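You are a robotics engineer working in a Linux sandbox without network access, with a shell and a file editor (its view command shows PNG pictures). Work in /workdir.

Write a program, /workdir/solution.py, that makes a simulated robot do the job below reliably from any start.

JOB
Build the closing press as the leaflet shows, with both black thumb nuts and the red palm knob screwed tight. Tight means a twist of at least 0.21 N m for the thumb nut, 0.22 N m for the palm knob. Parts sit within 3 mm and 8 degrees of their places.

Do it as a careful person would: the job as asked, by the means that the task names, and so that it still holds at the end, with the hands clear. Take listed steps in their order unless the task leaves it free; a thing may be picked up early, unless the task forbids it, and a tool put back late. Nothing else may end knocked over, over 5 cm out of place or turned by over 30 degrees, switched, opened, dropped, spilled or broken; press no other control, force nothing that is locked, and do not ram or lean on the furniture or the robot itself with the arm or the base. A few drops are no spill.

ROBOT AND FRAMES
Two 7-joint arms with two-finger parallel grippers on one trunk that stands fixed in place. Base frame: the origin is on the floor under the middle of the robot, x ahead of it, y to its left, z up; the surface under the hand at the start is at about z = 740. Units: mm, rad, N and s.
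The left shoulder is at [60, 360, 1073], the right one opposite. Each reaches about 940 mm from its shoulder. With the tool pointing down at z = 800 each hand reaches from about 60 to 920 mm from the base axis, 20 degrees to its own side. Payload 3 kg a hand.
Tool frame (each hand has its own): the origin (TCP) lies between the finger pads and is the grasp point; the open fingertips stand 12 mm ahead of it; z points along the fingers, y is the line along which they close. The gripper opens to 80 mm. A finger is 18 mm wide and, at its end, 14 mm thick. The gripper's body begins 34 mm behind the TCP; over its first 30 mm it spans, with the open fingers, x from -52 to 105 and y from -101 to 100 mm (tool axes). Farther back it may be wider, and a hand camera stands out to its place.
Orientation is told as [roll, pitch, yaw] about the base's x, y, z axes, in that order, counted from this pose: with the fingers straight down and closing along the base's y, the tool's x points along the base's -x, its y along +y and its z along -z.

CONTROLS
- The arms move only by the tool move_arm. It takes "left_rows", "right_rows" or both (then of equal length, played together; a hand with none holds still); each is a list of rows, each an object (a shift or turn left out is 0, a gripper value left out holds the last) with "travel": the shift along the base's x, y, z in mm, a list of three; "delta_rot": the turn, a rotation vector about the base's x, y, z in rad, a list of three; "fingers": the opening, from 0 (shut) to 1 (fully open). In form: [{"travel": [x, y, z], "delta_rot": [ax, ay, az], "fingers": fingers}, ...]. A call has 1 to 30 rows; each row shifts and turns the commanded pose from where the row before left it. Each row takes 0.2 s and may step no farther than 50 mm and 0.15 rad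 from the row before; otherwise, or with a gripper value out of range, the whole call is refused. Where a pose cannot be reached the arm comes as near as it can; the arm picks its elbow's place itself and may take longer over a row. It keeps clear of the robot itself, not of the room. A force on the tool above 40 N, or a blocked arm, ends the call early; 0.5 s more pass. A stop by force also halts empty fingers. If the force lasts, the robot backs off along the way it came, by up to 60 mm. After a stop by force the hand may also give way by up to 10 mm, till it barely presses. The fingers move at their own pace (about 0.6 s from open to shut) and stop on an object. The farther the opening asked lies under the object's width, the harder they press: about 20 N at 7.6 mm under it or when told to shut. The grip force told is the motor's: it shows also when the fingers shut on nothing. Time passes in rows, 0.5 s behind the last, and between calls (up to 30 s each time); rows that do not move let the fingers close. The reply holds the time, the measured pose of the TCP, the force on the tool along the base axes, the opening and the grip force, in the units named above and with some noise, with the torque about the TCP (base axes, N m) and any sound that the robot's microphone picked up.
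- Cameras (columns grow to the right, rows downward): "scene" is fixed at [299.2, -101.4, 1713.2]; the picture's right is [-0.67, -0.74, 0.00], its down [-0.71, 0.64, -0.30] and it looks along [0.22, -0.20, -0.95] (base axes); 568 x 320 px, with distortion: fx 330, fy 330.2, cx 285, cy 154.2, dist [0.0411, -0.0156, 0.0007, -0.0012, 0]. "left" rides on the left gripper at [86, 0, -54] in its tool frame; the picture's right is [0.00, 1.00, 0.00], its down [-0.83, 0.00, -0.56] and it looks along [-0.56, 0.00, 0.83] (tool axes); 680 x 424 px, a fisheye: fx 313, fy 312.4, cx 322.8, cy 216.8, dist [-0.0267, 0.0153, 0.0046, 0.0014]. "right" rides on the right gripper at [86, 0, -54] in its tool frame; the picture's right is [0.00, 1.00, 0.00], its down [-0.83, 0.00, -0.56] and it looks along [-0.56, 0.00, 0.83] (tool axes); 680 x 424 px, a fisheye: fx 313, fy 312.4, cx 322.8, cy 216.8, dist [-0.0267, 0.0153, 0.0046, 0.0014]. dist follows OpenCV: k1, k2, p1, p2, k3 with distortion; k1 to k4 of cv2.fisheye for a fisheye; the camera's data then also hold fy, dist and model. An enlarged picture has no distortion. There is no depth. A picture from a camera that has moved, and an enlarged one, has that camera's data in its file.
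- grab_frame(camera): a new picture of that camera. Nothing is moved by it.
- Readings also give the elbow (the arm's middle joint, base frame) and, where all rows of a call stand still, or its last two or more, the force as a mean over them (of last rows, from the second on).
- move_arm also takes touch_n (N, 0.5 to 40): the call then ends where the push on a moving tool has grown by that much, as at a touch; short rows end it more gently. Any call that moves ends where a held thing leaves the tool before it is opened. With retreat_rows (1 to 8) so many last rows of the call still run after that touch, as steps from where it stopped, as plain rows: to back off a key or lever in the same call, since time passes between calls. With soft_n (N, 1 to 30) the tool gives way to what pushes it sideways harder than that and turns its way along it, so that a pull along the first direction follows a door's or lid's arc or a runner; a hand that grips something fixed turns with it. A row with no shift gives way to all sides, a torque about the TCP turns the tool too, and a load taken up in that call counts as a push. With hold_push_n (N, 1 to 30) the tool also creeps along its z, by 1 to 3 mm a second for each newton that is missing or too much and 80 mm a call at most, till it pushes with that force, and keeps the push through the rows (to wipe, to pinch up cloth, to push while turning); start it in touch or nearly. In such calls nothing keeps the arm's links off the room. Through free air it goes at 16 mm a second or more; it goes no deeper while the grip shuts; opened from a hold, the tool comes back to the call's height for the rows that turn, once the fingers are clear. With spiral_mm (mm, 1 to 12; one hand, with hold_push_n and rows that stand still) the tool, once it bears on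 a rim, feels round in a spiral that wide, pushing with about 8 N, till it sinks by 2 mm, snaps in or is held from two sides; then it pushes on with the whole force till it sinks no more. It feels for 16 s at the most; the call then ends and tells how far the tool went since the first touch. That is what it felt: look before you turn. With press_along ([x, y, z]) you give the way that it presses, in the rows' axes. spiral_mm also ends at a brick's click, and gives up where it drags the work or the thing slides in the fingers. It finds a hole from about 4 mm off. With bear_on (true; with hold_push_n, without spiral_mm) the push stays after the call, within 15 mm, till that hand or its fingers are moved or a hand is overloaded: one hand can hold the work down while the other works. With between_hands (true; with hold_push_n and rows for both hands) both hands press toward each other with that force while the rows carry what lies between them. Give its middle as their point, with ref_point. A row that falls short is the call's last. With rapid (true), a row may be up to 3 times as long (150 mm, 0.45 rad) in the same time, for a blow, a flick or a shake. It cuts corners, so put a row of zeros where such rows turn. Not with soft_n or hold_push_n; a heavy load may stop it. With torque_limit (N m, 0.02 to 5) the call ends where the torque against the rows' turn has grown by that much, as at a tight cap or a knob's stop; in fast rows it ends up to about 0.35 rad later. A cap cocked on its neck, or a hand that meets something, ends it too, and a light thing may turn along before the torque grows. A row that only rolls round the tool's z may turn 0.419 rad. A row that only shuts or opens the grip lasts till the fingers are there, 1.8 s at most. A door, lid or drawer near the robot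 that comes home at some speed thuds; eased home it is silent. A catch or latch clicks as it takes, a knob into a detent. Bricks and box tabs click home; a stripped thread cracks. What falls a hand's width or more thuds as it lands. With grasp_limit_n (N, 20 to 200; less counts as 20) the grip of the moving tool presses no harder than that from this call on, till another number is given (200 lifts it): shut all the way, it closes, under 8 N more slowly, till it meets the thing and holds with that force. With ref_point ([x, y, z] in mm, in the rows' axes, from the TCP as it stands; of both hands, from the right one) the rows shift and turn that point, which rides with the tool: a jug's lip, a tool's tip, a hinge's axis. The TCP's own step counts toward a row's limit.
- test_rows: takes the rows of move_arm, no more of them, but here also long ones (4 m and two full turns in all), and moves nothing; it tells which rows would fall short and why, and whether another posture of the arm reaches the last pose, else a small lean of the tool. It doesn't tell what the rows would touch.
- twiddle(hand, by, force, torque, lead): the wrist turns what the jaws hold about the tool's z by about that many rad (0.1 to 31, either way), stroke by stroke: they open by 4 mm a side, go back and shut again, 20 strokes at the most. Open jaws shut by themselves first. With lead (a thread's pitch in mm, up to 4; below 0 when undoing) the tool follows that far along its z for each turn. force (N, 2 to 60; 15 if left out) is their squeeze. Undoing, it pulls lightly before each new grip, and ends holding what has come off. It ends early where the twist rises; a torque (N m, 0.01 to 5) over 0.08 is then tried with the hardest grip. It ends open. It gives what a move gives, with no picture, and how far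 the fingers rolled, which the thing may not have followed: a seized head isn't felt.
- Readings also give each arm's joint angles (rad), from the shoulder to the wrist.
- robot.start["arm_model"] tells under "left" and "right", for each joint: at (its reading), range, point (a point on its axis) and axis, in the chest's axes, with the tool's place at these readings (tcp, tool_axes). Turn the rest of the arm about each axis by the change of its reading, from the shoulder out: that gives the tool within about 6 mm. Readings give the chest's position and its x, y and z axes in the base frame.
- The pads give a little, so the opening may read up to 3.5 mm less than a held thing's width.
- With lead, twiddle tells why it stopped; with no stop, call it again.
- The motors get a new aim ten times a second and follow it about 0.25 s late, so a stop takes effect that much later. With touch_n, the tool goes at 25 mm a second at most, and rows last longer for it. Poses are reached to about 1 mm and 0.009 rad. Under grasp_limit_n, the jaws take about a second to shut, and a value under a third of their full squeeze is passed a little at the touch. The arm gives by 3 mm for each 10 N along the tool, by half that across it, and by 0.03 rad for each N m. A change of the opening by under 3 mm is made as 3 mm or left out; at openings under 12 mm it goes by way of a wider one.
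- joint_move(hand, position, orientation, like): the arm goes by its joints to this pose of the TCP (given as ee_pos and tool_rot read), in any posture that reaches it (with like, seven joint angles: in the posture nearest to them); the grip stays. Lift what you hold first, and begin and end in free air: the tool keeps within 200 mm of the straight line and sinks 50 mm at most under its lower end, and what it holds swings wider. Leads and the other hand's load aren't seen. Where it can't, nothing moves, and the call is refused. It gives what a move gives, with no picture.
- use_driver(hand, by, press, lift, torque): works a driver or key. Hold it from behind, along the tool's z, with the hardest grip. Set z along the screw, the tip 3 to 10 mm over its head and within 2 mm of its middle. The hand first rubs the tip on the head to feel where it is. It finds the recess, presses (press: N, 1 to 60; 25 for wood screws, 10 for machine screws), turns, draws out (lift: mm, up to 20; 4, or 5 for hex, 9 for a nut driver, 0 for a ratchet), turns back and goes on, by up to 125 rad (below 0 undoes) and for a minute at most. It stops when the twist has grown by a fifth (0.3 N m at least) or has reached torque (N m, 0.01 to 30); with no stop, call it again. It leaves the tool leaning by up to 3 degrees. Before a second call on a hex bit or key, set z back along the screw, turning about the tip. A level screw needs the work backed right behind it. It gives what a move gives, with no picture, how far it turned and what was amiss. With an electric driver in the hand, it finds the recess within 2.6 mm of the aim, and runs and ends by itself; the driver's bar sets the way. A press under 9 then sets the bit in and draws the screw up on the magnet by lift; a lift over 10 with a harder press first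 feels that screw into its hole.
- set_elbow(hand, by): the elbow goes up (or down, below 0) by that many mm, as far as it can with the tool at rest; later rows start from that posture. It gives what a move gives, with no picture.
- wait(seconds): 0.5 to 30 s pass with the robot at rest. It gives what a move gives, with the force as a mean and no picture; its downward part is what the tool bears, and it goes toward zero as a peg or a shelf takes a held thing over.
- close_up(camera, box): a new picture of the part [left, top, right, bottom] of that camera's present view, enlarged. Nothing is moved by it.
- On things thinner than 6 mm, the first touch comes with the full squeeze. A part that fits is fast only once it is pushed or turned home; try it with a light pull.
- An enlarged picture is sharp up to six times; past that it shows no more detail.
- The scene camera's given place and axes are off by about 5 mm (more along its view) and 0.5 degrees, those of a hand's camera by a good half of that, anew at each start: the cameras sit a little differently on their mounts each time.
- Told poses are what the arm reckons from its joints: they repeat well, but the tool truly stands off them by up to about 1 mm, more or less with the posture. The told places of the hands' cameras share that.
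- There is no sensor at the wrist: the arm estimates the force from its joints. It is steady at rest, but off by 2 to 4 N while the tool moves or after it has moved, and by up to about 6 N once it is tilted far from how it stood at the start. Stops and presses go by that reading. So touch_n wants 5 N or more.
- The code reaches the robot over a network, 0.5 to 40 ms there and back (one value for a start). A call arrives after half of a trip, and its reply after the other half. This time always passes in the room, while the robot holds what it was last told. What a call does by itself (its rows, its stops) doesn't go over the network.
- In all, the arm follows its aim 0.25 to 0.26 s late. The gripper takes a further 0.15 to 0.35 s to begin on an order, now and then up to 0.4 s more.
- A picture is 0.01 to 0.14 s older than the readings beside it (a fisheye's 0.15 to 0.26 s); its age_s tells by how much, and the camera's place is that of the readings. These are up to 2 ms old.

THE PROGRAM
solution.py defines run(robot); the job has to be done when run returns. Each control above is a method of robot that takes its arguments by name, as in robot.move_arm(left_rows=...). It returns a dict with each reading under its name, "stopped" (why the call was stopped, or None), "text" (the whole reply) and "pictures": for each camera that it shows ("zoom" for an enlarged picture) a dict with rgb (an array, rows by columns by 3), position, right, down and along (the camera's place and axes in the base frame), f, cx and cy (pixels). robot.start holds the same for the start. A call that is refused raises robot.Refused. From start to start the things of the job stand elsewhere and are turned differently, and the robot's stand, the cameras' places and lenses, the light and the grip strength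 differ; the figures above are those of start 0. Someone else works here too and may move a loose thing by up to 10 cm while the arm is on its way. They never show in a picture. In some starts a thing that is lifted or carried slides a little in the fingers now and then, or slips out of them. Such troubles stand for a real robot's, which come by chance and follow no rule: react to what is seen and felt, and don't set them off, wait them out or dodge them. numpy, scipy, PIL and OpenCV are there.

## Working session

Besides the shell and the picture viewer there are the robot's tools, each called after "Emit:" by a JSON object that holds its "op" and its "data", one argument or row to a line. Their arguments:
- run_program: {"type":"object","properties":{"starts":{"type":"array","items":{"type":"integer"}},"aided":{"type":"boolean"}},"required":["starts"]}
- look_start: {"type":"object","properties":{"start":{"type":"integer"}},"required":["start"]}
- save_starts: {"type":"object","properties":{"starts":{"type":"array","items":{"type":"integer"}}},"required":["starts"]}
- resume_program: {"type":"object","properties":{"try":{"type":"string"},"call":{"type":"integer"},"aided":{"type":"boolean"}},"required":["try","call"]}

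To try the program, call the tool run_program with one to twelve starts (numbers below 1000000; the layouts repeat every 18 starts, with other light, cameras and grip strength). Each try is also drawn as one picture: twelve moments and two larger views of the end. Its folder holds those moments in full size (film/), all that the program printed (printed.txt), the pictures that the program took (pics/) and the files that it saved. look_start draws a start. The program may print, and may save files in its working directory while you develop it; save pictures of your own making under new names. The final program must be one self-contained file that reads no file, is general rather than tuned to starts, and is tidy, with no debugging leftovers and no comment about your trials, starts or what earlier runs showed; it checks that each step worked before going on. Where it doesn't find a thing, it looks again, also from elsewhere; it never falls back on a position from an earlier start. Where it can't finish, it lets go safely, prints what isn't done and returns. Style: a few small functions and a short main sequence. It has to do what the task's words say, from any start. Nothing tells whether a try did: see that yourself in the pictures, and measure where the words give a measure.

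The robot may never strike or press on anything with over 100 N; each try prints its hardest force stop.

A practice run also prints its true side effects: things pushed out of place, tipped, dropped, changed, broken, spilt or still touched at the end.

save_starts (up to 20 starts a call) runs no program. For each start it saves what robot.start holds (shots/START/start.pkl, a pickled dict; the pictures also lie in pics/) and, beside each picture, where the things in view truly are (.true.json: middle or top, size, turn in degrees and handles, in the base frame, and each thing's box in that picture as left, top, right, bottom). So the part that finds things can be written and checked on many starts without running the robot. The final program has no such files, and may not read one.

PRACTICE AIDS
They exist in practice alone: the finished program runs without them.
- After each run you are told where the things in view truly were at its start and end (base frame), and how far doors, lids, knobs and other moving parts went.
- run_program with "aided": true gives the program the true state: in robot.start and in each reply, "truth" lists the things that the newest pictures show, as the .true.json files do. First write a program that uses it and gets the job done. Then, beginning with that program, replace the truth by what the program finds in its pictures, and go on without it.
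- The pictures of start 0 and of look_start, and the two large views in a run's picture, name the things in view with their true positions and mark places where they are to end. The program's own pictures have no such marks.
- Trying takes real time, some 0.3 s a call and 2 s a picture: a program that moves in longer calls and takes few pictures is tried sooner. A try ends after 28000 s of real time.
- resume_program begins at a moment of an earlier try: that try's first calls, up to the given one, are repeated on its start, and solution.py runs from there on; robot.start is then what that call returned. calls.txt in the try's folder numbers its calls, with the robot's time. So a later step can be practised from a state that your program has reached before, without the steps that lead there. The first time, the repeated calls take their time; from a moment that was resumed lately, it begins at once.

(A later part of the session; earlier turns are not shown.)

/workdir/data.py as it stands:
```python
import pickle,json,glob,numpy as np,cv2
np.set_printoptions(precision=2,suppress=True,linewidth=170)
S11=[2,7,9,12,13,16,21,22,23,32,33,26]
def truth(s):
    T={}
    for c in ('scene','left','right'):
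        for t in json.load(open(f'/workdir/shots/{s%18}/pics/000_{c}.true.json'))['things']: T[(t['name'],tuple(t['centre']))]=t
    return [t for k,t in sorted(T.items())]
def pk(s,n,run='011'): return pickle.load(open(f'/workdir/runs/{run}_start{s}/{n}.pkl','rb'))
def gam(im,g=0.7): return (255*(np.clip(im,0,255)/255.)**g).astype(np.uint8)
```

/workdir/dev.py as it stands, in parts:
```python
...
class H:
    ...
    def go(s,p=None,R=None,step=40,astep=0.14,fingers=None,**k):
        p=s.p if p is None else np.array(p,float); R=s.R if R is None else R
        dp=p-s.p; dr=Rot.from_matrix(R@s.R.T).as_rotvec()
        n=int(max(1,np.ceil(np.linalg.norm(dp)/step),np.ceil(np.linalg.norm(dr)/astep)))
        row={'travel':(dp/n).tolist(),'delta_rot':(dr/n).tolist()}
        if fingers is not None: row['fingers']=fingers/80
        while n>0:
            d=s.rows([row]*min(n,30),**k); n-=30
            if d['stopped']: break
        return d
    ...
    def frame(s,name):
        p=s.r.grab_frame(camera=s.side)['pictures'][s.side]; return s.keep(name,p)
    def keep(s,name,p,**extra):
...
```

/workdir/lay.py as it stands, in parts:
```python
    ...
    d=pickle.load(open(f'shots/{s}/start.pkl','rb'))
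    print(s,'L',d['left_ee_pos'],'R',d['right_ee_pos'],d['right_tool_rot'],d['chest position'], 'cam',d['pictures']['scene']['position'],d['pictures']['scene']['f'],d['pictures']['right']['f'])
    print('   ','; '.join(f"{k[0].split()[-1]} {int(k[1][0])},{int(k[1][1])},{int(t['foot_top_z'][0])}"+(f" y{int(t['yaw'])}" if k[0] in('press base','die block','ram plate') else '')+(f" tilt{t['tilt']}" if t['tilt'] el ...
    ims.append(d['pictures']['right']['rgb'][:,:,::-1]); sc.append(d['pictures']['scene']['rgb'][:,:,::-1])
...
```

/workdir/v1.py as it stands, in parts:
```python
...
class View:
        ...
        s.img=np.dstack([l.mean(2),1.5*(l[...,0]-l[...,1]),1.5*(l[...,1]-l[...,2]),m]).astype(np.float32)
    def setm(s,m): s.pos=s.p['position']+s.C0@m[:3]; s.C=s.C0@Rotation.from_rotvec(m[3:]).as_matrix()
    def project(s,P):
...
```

View /workdir/pics/t.png

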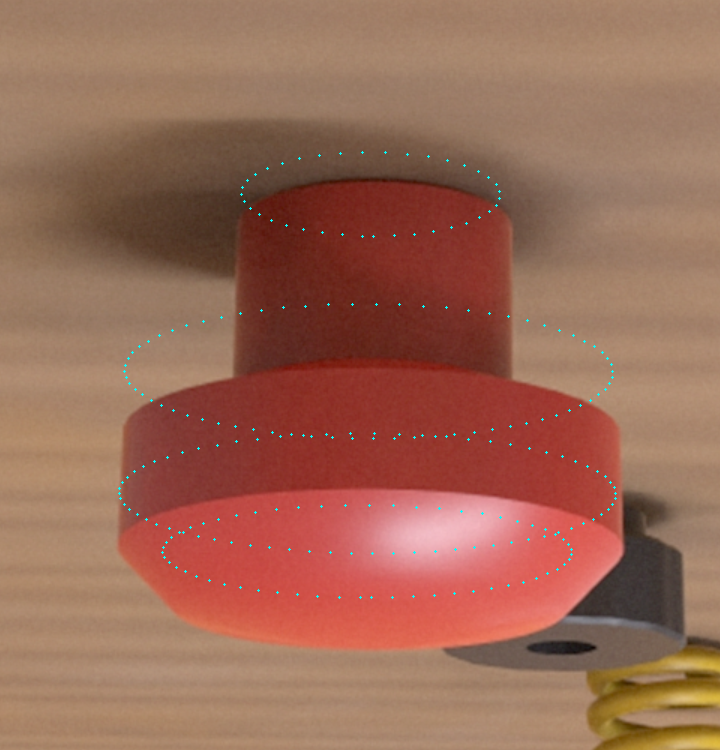

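```bash
cd /workdir
cat > press.py <<'EOF'
"""Builds the closing press with the right arm, finding every part with that hand's camera.

A part's pose is (x, y, z of its underside, yaw). A hand pose is (x, y, z, yaw, tilt), the tilt
being about the line along which the fingers close, so that a part held that way stays upright.
"""
from dataclasses import dataclass
from itertools import product

import cv2
import numpy as np
from scipy import ndimage
from scipy.optimize import least_squares
from scipy.spatial.transform import Rotation

TABLE = 740.0
TRAVEL = 935.0
SHOULDER = np.array([60.0, -360.0, 1073.0])
DOWN = np.diag([-1.0, 1.0, -1.0])
TWIST = 0.35


class Failed(Exception):
    """A step did not work."""


# ---------------------------------------------------------------- the parts

def ring(radius, z, x=0.0):
    """A level circle as rows of (x, y, z, normal x, normal y)."""
    a = np.linspace(0, 2 * np.pi, int(6.3 * radius), endpoint=False)
    return np.c_[x + radius * np.cos(a), radius * np.sin(a), z + 0 * a, np.cos(a), np.sin(a)]


def oblong(length, width, z, x=0.0, corner=1.0):
    """A level rectangle without its corners, in the same form."""
    a, b = (np.linspace(corner - s / 2, s / 2 - corner, int(s - 2 * corner)) for s in (length, width))
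    return np.vstack([np.c_[x + a, s * width / 2 + 0 * a, z + 0 * a, 0 * a, s + 0 * a] for s in (-1, 1)]
                     + [np.c_[x + s * length / 2 + 0 * b, b, z + 0 * b, s + 0 * b, 0 * b] for s in (-1, 1)])


@dataclass(eq=False)
class Kind:
    name: str
    size: tuple          # length, width, height of the face that is looked for
    rims: list           # the edges of that face, the outer one first
    colour: tuple        # log brightness, red/green and green/blue, against the table's
    tips: float = 0.0    # height of the fingertips over its underside when it is held
    entry: float = 0.0   # its underside over the table where it first meets its place,
    let_go: float = 0.0  # where it is released
    seat: float = 0.0    # and where it ends
    studs: tuple = ()    # what stands out above the face
    grips: tuple = (0,)  # where along its length it may be held

    @property
    def round(self):
        return self.size[0] == self.size[1]

    @property
    def edges(self):
        return np.vstack(self.rims)


BASE = Kind("base", (210, 90, 20), [oblong(210, 90, 20), ring(4.9, 20, -45), ring(4.9, 20, 45)],
            (-0.1, -0.71, 0.0), studs=(ring(6, 112, -80), ring(6, 112, 80)))
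BLOCK = Kind("die block", (116, 36, 16), [oblong(116, 36, 16), ring(5, 16, -45), ring(5, 16, 45),
                                          oblong(27.8, 20.8, 16, -18), oblong(27.8, 20.8, 16, 18)],
             (-0.07, -0.93, -1.03), 6, 23, 20, 20, grips=(-33, 33))
PIN = Kind("locating pin", (14, 14, 38), [ring(7, 38)], (-0.34, -0.23, -0.33), 28, 36, 10, 10)
NEST = Kind("lock nest", (26, 19, 27), [oblong(26, 19, 27), oblong(20, 13, 27)],
            (0.54, -0.23, -0.26), 18, 36, 20, 20)
COLLAR = Kind("stop collar", (21.6, 21.6, 28), [ring(10.8, 28), ring(7, 28)], (0.07, 0.07, 0.7), 17, 112, 53, 20)
SPRING = Kind("return spring", (21.6, 21.6, 35), [ring(10.8, 34), ring(7.3, 34)], (0.0, 0.05, 1.03), 19, 112, 51, 48)
PLATE = Kind("ram plate", (196, 40, 12), [oblong(196, 40, 12, corner=7), ring(7, 12, -80), ring(7, 12, 80),
                                          ring(4.9, 12, -18), ring(4.9, 12, 18)],
             (0.45, -0.27, -0.34), 2, 112, 84, 84, studs=(ring(4, 44),))
NUT = Kind("thumb nut", (29.4, 29.4, 16), [ring(14.7, 16), ring(4.3, 16)], (-0.53, -0.25, -0.34), 5, 112, 103, 96)
PUNCH = Kind("punch", (14, 14, 44), [ring(7, 44)], (0.45, -0.22, -0.28), 35.5, 96, 62, 62)
BAR = Kind("keeper bar", (62, 24, 10), [oblong(62, 24, 10, corner=5), ring(4.9, 10)],
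           (-0.15, 0.53, 1.34), 2, 128, 106, 106, grips=(0, -15, 15))
KNOB = Kind("palm knob", (44, 44, 30), [ring(22, 30)], (-0.36, 1.31, -0.16), 17, 128, 120, 116, studs=(ring(17, 37),))

# The leaflet's order: the part, the part that it is lined up with, and its place along the press.
STEPS = [(BLOCK, BASE, 0), (PIN, BLOCK, -45), (PIN, BLOCK, 45), (NEST, BLOCK, -18), (NEST, BLOCK, 18),
         (COLLAR, BASE, -80), (COLLAR, BASE, 80), (SPRING, BASE, -80), (SPRING, BASE, 80), (PLATE, BASE, 0),
         (NUT, BASE, -80), (NUT, BASE, 80), (PUNCH, PLATE, -18), (PUNCH, PLATE, 18), (BAR, PLATE, 0),
         (KNOB, PLATE, 0)]


def heading(yaw):
    return np.array([np.cos(yaw), np.sin(yaw), 0.0])


def placed(edges, pose):
    c, s = np.cos(pose[3]), np.sin(pose[3])
    turn = np.array([[c, s], [-s, c]])
    return np.c_[edges[:, :2] @ turn + pose[:2], edges[:, 2] + pose[2], edges[:, 3:] @ turn]


def slot(guide, kind, along):
    """The pose in which a part ends, from the pose of the part that it is lined up with."""
    return np.r_[guide[:2] + along * heading(guide[3])[:2], TABLE + kind.seat, guide[3]]


def tops(kind, pose):
    return placed(np.vstack([kind.rims[0], *kind.studs])[::2], pose)[:, :3]


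# ---------------------------------------------------------------- the hand

def axes(pose):
    return Rotation.from_euler("ZY", pose[3:]).as_matrix() @ DOWN


def hand_boxes(opening):
    """Fingers, body, motor, camera, its bracket and the wrist, as (low, high) corners in the tool frame."""
    gap = opening / 2
    fingers = [[(-w, gap, z0), (w, gap + thick, z1)] for w, thick, z0, z1 in
               ((9, 14, -6, 12), (10, 21, -14, -6), (12, 27, -34, -14))]
    fingers += [[(x0, -y1, z0), (x1, -y0, z1)] for (x0, y0, z0), (x1, y1, z1) in fingers]
    return np.array(fingers + [[(-21, -101, -95), (21, 101, -34)], [(-52, -17, -80), (-21, 17, -44)],
                               [(75, -15, -82), (106, 15, -50)], [(52, -15, -95), (80, 15, -72)],
                               [(21, -15, -100), (52, 15, -80)], [(-46, -46, -260), (46, 46, -100)]])


def gaps(pose, opening, points):
    """How far each point is from the hand."""
    low, high = hand_boxes(opening).transpose(1, 0, 2)
    local = ((points - pose[:3]) @ axes(pose))[:, None]
    return np.sqrt((np.maximum(np.maximum(low - local, local - high), 0) ** 2).sum(2).min(1))


def strain(pose):
    """0 for a pose that the arm reaches with ease, 1 at the end of its reach or of its wrist's turn."""
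    tool = axes(pose)[:, 2]
    out = pose[:3] - 207 * tool - SHOULDER
    stretch = np.hypot(np.linalg.norm(np.cross(out, tool)) - 88, out @ tool)
    bearing = np.arctan2(out[1], out[0])
    outward = tool @ heading(bearing)
    return max(0, (250 - stretch) / 28, (stretch - 670) / 42, (abs(pose[3] - bearing - 0.785) - 2.45) / 0.4,
               (outward - (stretch - 350) / 900) / 0.15 if outward > 0.05 else 0)


def raised(pose, z=TRAVEL):
    return np.r_[pose[:2], z, pose[3:]]


class Arm:
    """The right arm. It keeps track of the commanded pose, from which the rows count."""

    def __init__(self, robot):
        self.robot = robot
        self.aim = np.zeros(5)
        self.take(robot.start)

    def take(self, reply, trust=1.0):
        """Notes a reply and draws the commanded pose toward the measured one."""
        tool = Rotation.from_euler("xyz", reply["right_tool_rot"]).as_matrix()
        tcp = np.array(reply["right_ee_pos"], float)
        middle = np.arctan2(*(tcp - SHOULDER)[1::-1]) + 0.785
        yaw = middle + (np.arctan2(-tool[0, 1], tool[1, 1]) - middle + np.pi) % (2 * np.pi) - np.pi
        self.pose = np.r_[tcp, yaw, np.arctan2(-tool[2, 0], tool[2, 2])]
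        self.tool = tool @ DOWN
        self.opening = reply["right_opening"]
        self.stopped = reply.get("stopped")
        if self.stopped or np.abs((self.pose - self.aim) * [1, 1, 1, 100, 100]).max() > 3:
            trust = 1.0
        self.aim = self.aim + trust * (self.pose - self.aim)
        self.aim_tool = self.tool if trust == 1 else axes(self.aim)
        return reply

    def rows(self, poses, step, turn):
        rows, last, tool = [], self.aim, self.aim_tool
        for goal in poses:
            count = 1 + int(max(np.linalg.norm((goal - last)[:3]) / step, np.linalg.norm((goal - last)[3:]) / turn))
            for pose in np.linspace(last, goal, count + 1)[1:]:
                rows.append({"travel": (pose - last)[:3].tolist(),
                             "delta_rot": Rotation.from_matrix(axes(pose) @ tool.T).as_rotvec().tolist()})
                last, tool = pose, axes(pose)
        return rows

    def reaches(self, *poses):
        return "every row is in reach" in self.robot.test_rows(right_rows=self.rows(poses, 900, 1.2))["text"]

    def move(self, *poses, step=40, opening=None, **options):
        """Goes through the poses and settles; False if something stopped it."""
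        rows = self.rows(poses, step, 0.13) + [{}, {}]
        if opening is not None:
            rows[0]["fingers"] = min(opening / 80, 1)
        for first in range(0, len(rows), 30):
            reply = self.robot.move_arm(right_rows=rows[first:first + 30], **options)
            if reply["stopped"]:
                break
        self.aim = np.array(poses[-1], float)
        self.take(reply, 0 if options else 0.4)
        return not self.stopped

    def fingers(self, opening):
        self.take(self.robot.move_arm(right_rows=[{"fingers": min(opening / 80, 1)}], grasp_limit_n=60), 0)

    def rise(self):
        return self.move(raised(self.aim, max(self.aim[2], TRAVEL)), step=25)


# ---------------------------------------------------------------- seeing

class View:
    """A picture as log brightness, two log colour ratios and a mask that leaves out the hand."""

    def __init__(self, picture, mount, hidden):
        self.picture = picture
        self.remount(mount)
        rgb = cv2.GaussianBlur(picture["rgb"].astype(np.float32), (0, 0), 0.7)
        red, green, blue = cv2.split(np.log(rgb + 0.15 * np.median(rgb) + 2))
        mask = np.ones(red.shape, np.float32)
        if "dist" in picture:
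            rows, columns = np.indices(red.shape)
            mask[(np.hypot(columns - picture["cx"], rows - picture["cy"]) > 330) | (rows > 375)] = 0
        for points in hidden:
            cv2.fillConvexPoly(mask, cv2.convexHull(self.project(points).clip(-9000, 9000).astype(np.int32)), 0)
        self.image = cv2.merge([(red + green + blue) / 3, 1.5 * (red - green), 1.5 * (green - blue), mask])

    def remount(self, mount):
        """Corrects the told place of the camera by a shift and a turn in its own axes."""
        told = np.array([self.picture[key] for key in ("right", "down", "along")]).T
        self.position = self.picture["position"] + told @ mount[:3]
        self.axes = told @ Rotation.from_rotvec(mount[3:]).as_matrix()

    def project(self, points):
        return pixels(self.picture, (points - self.position) @ self.axes)

    def plan(self, corner, shape, cell, z):
        """The picture laid on a level grid, and how much each cell of it counts."""
        x, y = (corner[i] + cell * (8 * np.arange(-1, shape[i] // 8 + 2) + 3.5) for i in (0, 1))
        grid = np.stack(np.broadcast_arrays(x[:, None], y, z), -1)
        steep = (self.position[2] - z) / np.linalg.norm(grid - self.position, axis=2)
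        maps = cv2.resize(np.dstack([self.project(grid), steep]).astype(np.float32), None, fx=8, fy=8)
        u, v, steep = cv2.split(maps[8:8 + shape[0], 8:8 + shape[1]])
        image = cv2.remap(self.image, u, v, cv2.INTER_LINEAR)
        return image[..., :3], steep * cv2.erode(np.float32(image[..., 3] > 0.99), None)


def pixels(picture, rays):
    """Where rays in the camera's axes fall in a fisheye or an enlarged picture."""
    centre = np.array([picture["cx"], picture["cy"]])
    if "dist" not in picture:
        return centre + picture["f"] * rays[..., :2] / np.maximum(rays[..., 2:], 1)
    off = np.linalg.norm(rays[..., :2], axis=-1, keepdims=True) + 1e-9
    angle = np.arctan2(off, rays[..., 2:])
    bent = angle * np.polyval([*picture["dist"][3::-1], 1], angle ** 2)
    return centre + [picture["f"], picture["fy"]] * bent * rays[..., :2] / off


def focus(views, corner, shape, cell, z):
    """Mean edge vectors and colours of a level plane: only edges at that height agree between the views."""
    edge = colour = total = 0
    for view in views:
        image, weight = view.plan(corner, shape, cell, z)
        slope = np.dstack([cv2.Sobel(image, -1, 0, 1, scale=0.125), cv2.Sobel(image, -1, 1, 0, scale=0.125)])
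        strength = np.einsum("ijk,ijk->ij", slope, slope)
        edge = edge + slope * (weight / np.sqrt(strength + 0.0012 * cell))[..., None]
        colour, total = colour + image * weight[..., None], total + weight
    return edge / (total[..., None] + 0.6), colour / (total[..., None] + 1e-6)


def detect(views, kind, corner, extent, count=6):
    """The likeliest poses of a kind of part on the table, as (score, pose)."""
    cell = 2 if kind.size[0] > 100 else 1
    shape = [int(side / cell) for side in extent]
    edge, colour = focus(views, corner, shape, cell, TABLE + kind.rims[0][0, 2])
    field = ((edge[..., :3] + 1j * edge[..., 3:]) ** 2).sum(2)
    half = int(np.hypot(*kind.size[:2]) / 2 / cell) + 2
    best, yaws = np.full(shape, -1.0), np.zeros(shape)
    for yaw in [0] if kind.round else np.arange(0, np.pi, 1.8 / half):
        rim = placed(kind.edges, [0, 0, 0, yaw])
        pattern = np.zeros((2 * half + 1, 2 * half + 1), np.complex64)
        np.add.at(pattern, tuple(np.round(rim[:, :2].T / cell + half).astype(int)), (rim[:, 3:] @ [1, 1j]) ** 2 / len(rim))
        score = sum(cv2.filter2D(part(field).copy(), -1, part(pattern).copy(), borderType=cv2.BORDER_CONSTANT)
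                    for part in (np.real, np.imag))
        yaws[score > best], best = yaw, np.maximum(best, score)
    wood = np.median(colour[colour[..., 0] > 0][::7], axis=0)
    found = []
    for _ in range(4 * count):
        at = np.unravel_index(best.argmax(), best.shape)
        pose = np.r_[corner + cell * np.array(at), TABLE, yaws[at]]
        rim = placed(kind.rims[0], pose)
        inside = np.round((rim[:, :2] - 1.8 * cell * rim[:, 3:] - corner) / cell).astype(int).clip(0, np.array(shape) - 1)
        seen = np.median(colour[tuple(inside.T)], axis=0) - wood
        miss = (seen - kind.colour) / (np.array([0.4, 0.2, 0.2]) + 0.2 * np.abs(kind.colour))
        found.append((best[at] * np.exp(-0.25 * miss @ miss), pose, best[at], seen))
        cv2.circle(best, (int(at[1]), int(at[0])), 12 // cell, -1, -1)
    return sorted(found, key=lambda item: -item[0])[:count]


def relief(views, corner, extent):
    """The top edges of whatever stands on the table: each line of sight keeps its best focused point."""
    shape, levels = [int(side / 2) for side in extent], TABLE + np.arange(0, 140, 4)
    points, strength = [], []
    for z in levels:
        sharp = cv2.blur(np.linalg.norm(focus(views, corner, shape, 2, z)[0], axis=2), (2, 2))
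        cells = np.argwhere(sharp > 0.4)
        points.append(np.c_[corner + 2 * cells - 1, np.full(len(cells), z)])
        strength.append(sharp[sharp > 0.4])
    points, strength = np.vstack(points), np.concatenate(strength)
    wins = seen = 0
    for view in views:
        at = tuple(np.round(view.project(points)).astype(int)[:, ::-1].clip(0, np.array(view.image.shape[:2]) - 1).T)
        best = np.zeros(view.image.shape[:2], np.float32)
        np.maximum.at(best, at, strength)
        visible = (view.image[..., 3][at] > 0) & (at[0] > 0)
        wins, seen = wins + visible * (strength > 0.85 * cv2.dilate(best, None)[at]), seen + visible
    return points[(wins >= np.maximum(0.65 * seen, 4)) & (strength > 0.45) & (points[:, 2] > TABLE + 6)]


def nearest_edges(view, rim, reach):
    """For each point of an outline: the picture's edge beside it, the way across in mm a pixel, and its weight."""
    at = view.project(rim[:, :3])
    along = view.project(rim[:, :3] + 0.1 * np.c_[-rim[:, 4], rim[:, 3], 0 * rim[:, 3]]) - at
    along /= np.linalg.norm(along, axis=1, keepdims=True)
    across = np.c_[along[:, 1], -along[:, 0]]
    scale = view.picture["f"] / np.linalg.norm(rim[:, :3] - view.position, axis=1).mean()
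    blur = max(1.0, 0.1 * reach * scale)
    offsets = np.arange(-int(reach * scale + 3 * blur), int(reach * scale + 3 * blur) + 1)
    lines = at[:, None] + offsets[:, None] * across[:, None]
    profile = np.mean([cv2.remap(view.image, np.float32(lines + side * scale * along[:, None]), None, cv2.INTER_LINEAR)
                       for side in (-0.4, -0.2, 0, 0.2, 0.4)], axis=0)
    step = 2.5 * blur * np.linalg.norm(ndimage.gaussian_filter1d(profile[..., :3], blur, axis=1, order=1), axis=2)
    peaks = (step[:, 1:-1] >= step[:, :-2]) & (step[:, 1:-1] > step[:, 2:])
    merit = peaks * (step / (step + 0.12) * np.exp(-0.5 * (offsets / (reach * scale)) ** 2))[:, 1:-1]
    pick = merit.argmax(1) + 1
    before, peak, after = (step[np.arange(len(rim)), pick + k] for k in (-1, 0, 1))
    offset = offsets[pick] + np.clip(0.5 * (before - after) / np.minimum(before - 2 * peak + after, -1e-9), -1, 1)
    weight = peak ** 2 / (peak ** 2 + 0.08 ** 2)
    return at + offset[:, None] * across, across / scale, np.where(profile[..., 3].min(1) > 0.99, weight, 0)


def fit(views, edges, guess, reach, lift=0.02, mount=None):
    """Fits an outline, and if asked the camera's mount, to the pictures' edges.

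    Gives the pose (followed by the mount) and the share of the visible outline that lies on an edge."""
    start = values = np.r_[guess, [] if mount is None else mount]
    spread = np.array([30, 30, lift, 1, 3, 3, 3, 0.005, 0.005, 0.005])[:len(start)]

    def misses(values):
        points = placed(edges, values)[:, :3]
        for view in views if mount is not None else ():
            view.remount(values[4:])
        return np.concatenate([((view.project(points) - at) * across).sum(1) for view, (at, across, _) in zip(views, found)])

    for reach in np.geomspace(reach, 0.8, 5):
        found = [nearest_edges(view, placed(edges, values), reach) for view in views]
        weight = np.concatenate([item[2] for item in found])
        values = least_squares(lambda v: np.r_[weight * misses(v), 0.1 * (v - start) / spread], values, x_scale=spread,
                               loss=lambda e: robust(e, len(start)), f_scale=0.2 * reach, max_nfev=15).x
    return values, (weight * (np.abs(misses(values)) < 0.35)).sum() / max(np.count_nonzero(weight), 0.3 * len(weight))


def robust(squares, exempt):
    """Cauchy loss with its derivatives, but plain squares for the last few terms."""
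    loss = np.array([np.log1p(squares), 1 / (1 + squares), -1 / (1 + squares) ** 2])
    loss[:, -exempt:] = [squares[-exempt:], np.ones(exempt), np.zeros(exempt)]
    return loss


# ---------------------------------------------------------------- the job

def columns(points, centre):
    """Points that fill the space under the given tops, near a place."""
    points = points[np.linalg.norm(points[:, :2] - centre[:2], axis=1) < 220]
    points = (points[:, None] - np.outer(np.arange(0, 160, 10), [0, 0, 1])).reshape(-1, 3)
    return points[points[:, 2] > centre[2] - 25]


class Job:
    def __init__(self, robot):
        self.robot, self.arm = robot, Arm(robot)
        self.lens, self.mount = robot.start["pictures"]["right"], np.zeros(6)
        self.base, self.loose, self.clutter, self.done = None, [], np.zeros((0, 3)), []
        self.load, self.surveys = [], 0

    def look(self, kind=None, pose=None):
        """A picture of the hand's camera: the whole of it, or enlarged around a part."""
        arm = self.arm
        corners = np.array(list(product((0, 0.5, 1), repeat=3)))
        boxes = [low - 1.5 + corners * (high - low + 3) for low, high in hand_boxes(arm.opening)[:6]]
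        hidden = [box @ arm.tool.T + arm.pose[:3] for box in boxes + self.load]
        if kind is None:
            return View(self.robot.grab_frame(camera="right")["pictures"]["right"], self.mount, hidden)
        rays = (placed(kind.rims[0], pose)[:, :3] - arm.pose[:3]) @ arm.tool - [86, 0, -54]
        at = pixels(self.lens, rays @ np.array([[0, 1, 0], [-0.827, 0, -0.562], [-0.562, 0, 0.827]]).T)
        half = min(np.ptp(at, axis=0).max() / 2 + 25, 205)
        centre = np.clip((at.min(0) + at.max(0)) / 2, half, np.array(self.lens["rgb"].shape[1::-1]) - half)
        picture = self.robot.close_up(camera="right", box=[*(centre - half).tolist(), *(centre + half).tolist()])
        return View(picture["pictures"]["zoom"], self.mount, hidden)

    def views_from(self, poses, kind=None, pose=None):
        views = []
        for place in poses:
            if not self.arm.move(place):
                raise Failed("the arm was stopped on its way")
            views.append(self.look(kind, pose))
        return views

    def find_base(self):
        """Finds the base from high up, then looks at it from all sides to learn how the camera sits."""
        for x in (400, 520):
            views = self.views_from([np.array([x + dx, y, 1080, 0, 0.2]) for dx, y in ((0, -520), (70, -350), (0, -180))])
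            score, pose = detect(views, BASE, np.array([200, -700]), (720, 720))[0][:2]
            if score > 0.15:
                break
        else:
            raise Failed("the base was not found")
        stands = [(0, 0, -110), (0, 0, 110), (-1.5, 50, 0), (0, 30, 0), (1.5, 50, 0), (3.0, 50, 0)]
        views = self.views_from([np.r_[pose[:2] - (back * heading(yaw) + side * heading(yaw + np.pi / 2))[:2], 910, yaw, 0]
                                 for yaw, back, side in stands], BASE, pose)
        values, quality = fit(views, BASE.edges, pose, 8, mount=self.mount)
        if quality < 0.3:
            raise Failed("the base could not be measured")
        self.base, self.mount = values[:4], values[4:]

    def survey(self):
        """Sweeps over the table and notes the loose parts and what else stands there."""
        self.arm.rise()
        yaw = (1.45, 1.15, 1.8)[self.surveys % 3]
        self.surveys += 1
        poses = []
        for i, dy in enumerate(np.linspace(-330, 420, 16)):
            y = self.base[1] + dy
            near, far = (SHOULDER[0] + np.sqrt(max(r ** 2 - (y - SHOULDER[1]) ** 2, 200 ** 2)) for r in (320, 730))
            near, far = max(near, self.base[0] - 200), min(far, self.base[0] + 130)
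            poses.append(np.array([near + (far - near) * (0.5 + 0.5 * np.sin(1.8 * i)), y, 985, yaw, 0.3]))
        views = self.views_from(poses[::-1])
        corner, extent = self.base[:2] - [300, 390], (600, 820)
        wanted = [kind for kind, _, _ in STEPS[len(self.done):]]
        found = [(item[0], kind, item[1]) for kind in set(wanted) for item in detect(views, kind, corner, extent)]
        self.loose = []
        for score, kind, pose in sorted(found, key=lambda item: -item[0]):
            taken = [(BASE, self.base)] + self.loose
            if score > 0.1 and kind in wanted and not any(covers(*other, pose[None], 4)[0] for other in taken):
                self.loose.append((kind, pose))
                wanted.remove(kind)
        points = relief(views, corner, extent)
        for other in [(BASE, self.base)] + self.loose:
            points = points[~covers(*other, points, 8)]
        self.clutter = points[np.unique(points[:, :2] // 4, axis=0, return_index=True)[1]]


def covers(kind, pose, points, margin):
    """Which points lie over a part or within a margin of it."""
    local = np.abs((points[:, :2] - pose[:2]) @ np.array([heading(pose[3])[:2], heading(pose[3] + np.pi / 2)[:2]]).T)
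    return (local < np.array(kind.size[:2]) / 2 + margin).all(1)


def park_left(robot):
    way = np.array([450, 300, 1120]) - robot.start["left_ee_pos"]
    robot.move_arm(left_rows=[{"travel": (way / 14).tolist()}] * 14)
EOF
cat > solution.py <<'EOF'
import sys,os,time,pickle; sys.path.insert(0,'/workdir'); sys.dont_write_bytecode=True
import numpy as np, press as P
np.set_printoptions(precision=2,suppress=True,linewidth=170)
def run(robot):
    sys.stdout=open('log.txt','w',buffering=1)
    n=[0]; V0=P.View.__init__
    def vi(s,picture,mount,hidden):
        pickle.dump((picture,mount,hidden),open('v%03d.pkl'%n[0],'wb')); n[0]+=1; V0(s,picture,mount,hidden)
    P.View.__init__=vi
    m0=P.Arm.move
    def mv(s,*poses,**k):
        r=m0(s,*poses,**k); print('move',poses[-1],'err',(s.pose-poses[-1])*[1,1,1,100,100],s.stopped); return r
    P.Arm.move=mv
    P.park_left(robot); job=P.Job(robot)
    t=time.time(); job.find_base(); print('base',job.base,job.mount*[1,1,1,1e3,1e3,1e3],time.time()-t)
    t=time.time(); job.survey(); print('survey',time.time()-t)
    for k,p in job.loose: print(k.name,p)
    pickle.dump((job.base,job.mount,[(k.name,p) for k,p in job.loose],job.clutter),open('survey.pkl','wb'))
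EOF
python3 - <<'EOF'
import press as P, numpy as np, time
from data import *
M=pickle.load(open('mounts.pkl','rb'))
for s in (2,16):
    B=[t for t in truth(s) if t['name']=='press base'][0]
    V=[P.View(pk(s,'s%02d'%i),M[s],[]) for i in range(12)]
    c=np.array(B['centre'][:2])-[300,390]
    t=time.time()
    for k in (P.BASE,P.PIN,P.NEST):
        for it in P.detect(V,k,c,(600,820),3): print(k.name,it)
    print(time.time()-t); t=time.time()
    print(P.relief(V,c,(600,820)).shape,time.time()-t); t=time.time()
    C=[P.View(pk(s,'cal%d'%i),np.zeros(6),[]) for i in range(6)]
    print(P.fit(C,P.BASE.edges,np.array([B['centre'][0]+3,B['centre'][1]-3,740,np.radians(B['yaw']+1)]),8,mount=np.zeros(6)),M[s],time.time()-t)
EOF
```

```text
base (np.float64(0.5182175750537965), array([ 418. , -299. ,  740. ,    1.4]), np.float64(0.5270785093307495), array([-0.07, -0.79,  0.02], dtype=float32))
base (np.float64(0.35440993033342416), array([ 416. , -311. ,  740. ,    1.4]), np.float64(0.3583085834980011), array([-0.07, -0.77,  0.02], dtype=float32))
base (np.float64(0.3343799282392725), array([ 420. , -287. ,  740. ,    1.4]), np.float64(0.33765915036201477), array([-0.07, -0.77,  0.01], dtype=float32))
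locating pin (np.float64(0.42719610604901076), array([403., -82., 740.,   0.]), np.float64(0.44830521941185), array([-0.42, -0.14, -0.28], dtype=float32))
locating pin (np.float64(0.38410667271240384), array([ 277., -169.,  740.,    0.]), np.float64(0.4366551637649536), array([-0.6 , -0.12, -0.32], dtype=float32))
locating pin (np.float64(0.17863213680419182), array([621., -53., 740.,   0.]), np.float64(0.2610706388950348), array([ 0.23, -0.22, -0.27], dtype=float32))
lock nest (np.float64(0.46421359387993466), array([252. , -21. , 740. ,   1.5]), np.float64(0.47883719205856323), array([ 0.71, -0.25, -0.28], dtype=float32))
lock nest (np.float64(0.39540445375199607), array([ 390. , -153. ,  740. ,    1.3]), np.float64(0.39838898181915283), array([ 0.62, -0.24, -0.28], dtype=float32))
lock nest (np.float64(0.12715836966602045), array([ 618. , -306. ,  740. ,    1.5]), np.float64(0.2362164407968521), array([-0.07, -0.46, -0.15], dtype=float32))
3.1270716190338135
(61547, 3) 4.579752445220947
(array([ 418.26, -298.84,  739.88,   -1.75,    0.91,    0.27,   -3.93,    0.  ,   -0.  ,    0.01]), np.float64(0.770339684983704)) [-0.01  1.23 -5.97 -0.    0.    0.  ] 0.3719043731689453
base (np.float64(0.4933256287129215), array([ 517.  , -310.  ,  740.  ,    1.56]), np.float64(0.49756643176078796), array([-0.11, -0.65,  0.  ], dtype=float32))
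base (np.float64(0.3400569694823074), array([ 515.  , -322.  ,  740.  ,    1.56]), np.float64(0.3429919183254242), array([-0.13, -0.66,  0.01], dtype=float32))
base (np.float64(0.3380198872852382), array([ 517.  , -296.  ,  740.  ,    1.56]), np.float64(0.34072184562683105), array([-0.12, -0.65,  0.  ], dtype=float32))
locating pin (np.float64(0.3440677765718639), array([ 590., -132.,  740.,    0.]), np.float64(0.3834855556488037), array([-0.42, -0.11, -0.22], dtype=float32))
locating pin (np.float64(0.24627167427474764), array([636., -34., 740.,   0.]), np.float64(0.2719561457633972), array([-0.28, -0.13, -0.2 ], dtype=float32))
locating pin (np.float64(0.24038344934478817), array([ 731., -164.,  740.,    0.]), np.float64(0.33690059185028076), array([ 0.18, -0.23, -0.24], dtype=float32))
lock nest (np.float64(0.4841963059719509), array([ 318. , -105. ,  740. ,    0.1]), np.float64(0.4869648218154907), array([ 0.51, -0.21, -0.24], dtype=float32))
lock nest (np.float64(0.32845507888453246), array([ 523. , -155. ,  740. ,    1.2]), np.float64(0.33576279878616333), array([ 0.4 , -0.21, -0.23], dtype=float32))
lock nest (np.float64(0.16671673963836914), array([706. ,  62. , 740. ,   1.5]), np.float64(0.2136768102645874), array([ 0.17, -0.39, -0.31], dtype=float32))
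3.2253260612487793
(57150, 3) 4.240630388259888
(array([ 515.98, -309.71,  739.94,   -1.62,    3.96,   -1.15,   -3.62,    0.  ,   -0.  ,    0.02]), np.float64(0.6114704779564482)) [ 2.27 -0.36 -6.03 -0.    0.01 -0.  ] 0.47980237007141113
```

```bash
cd /workdir && python3 - <<'EOF'
s=open('press.py').read()
s=s.replace("lift=0.02, mount=None","lift=0.2, mount=None")
s=s.replace("0.1 * (v - start) / spread]","pull * (v - start) / spread]")
s=s.replace("    def misses(values):","    pull = 0.15 * np.sqrt(len(edges))\n\n    def misses(values):").replace("[:len(start)]\n\n    pull","[:len(start)]\n    pull")
open('press.py','w').write(s)
EOF
```

```text
(no output)
```

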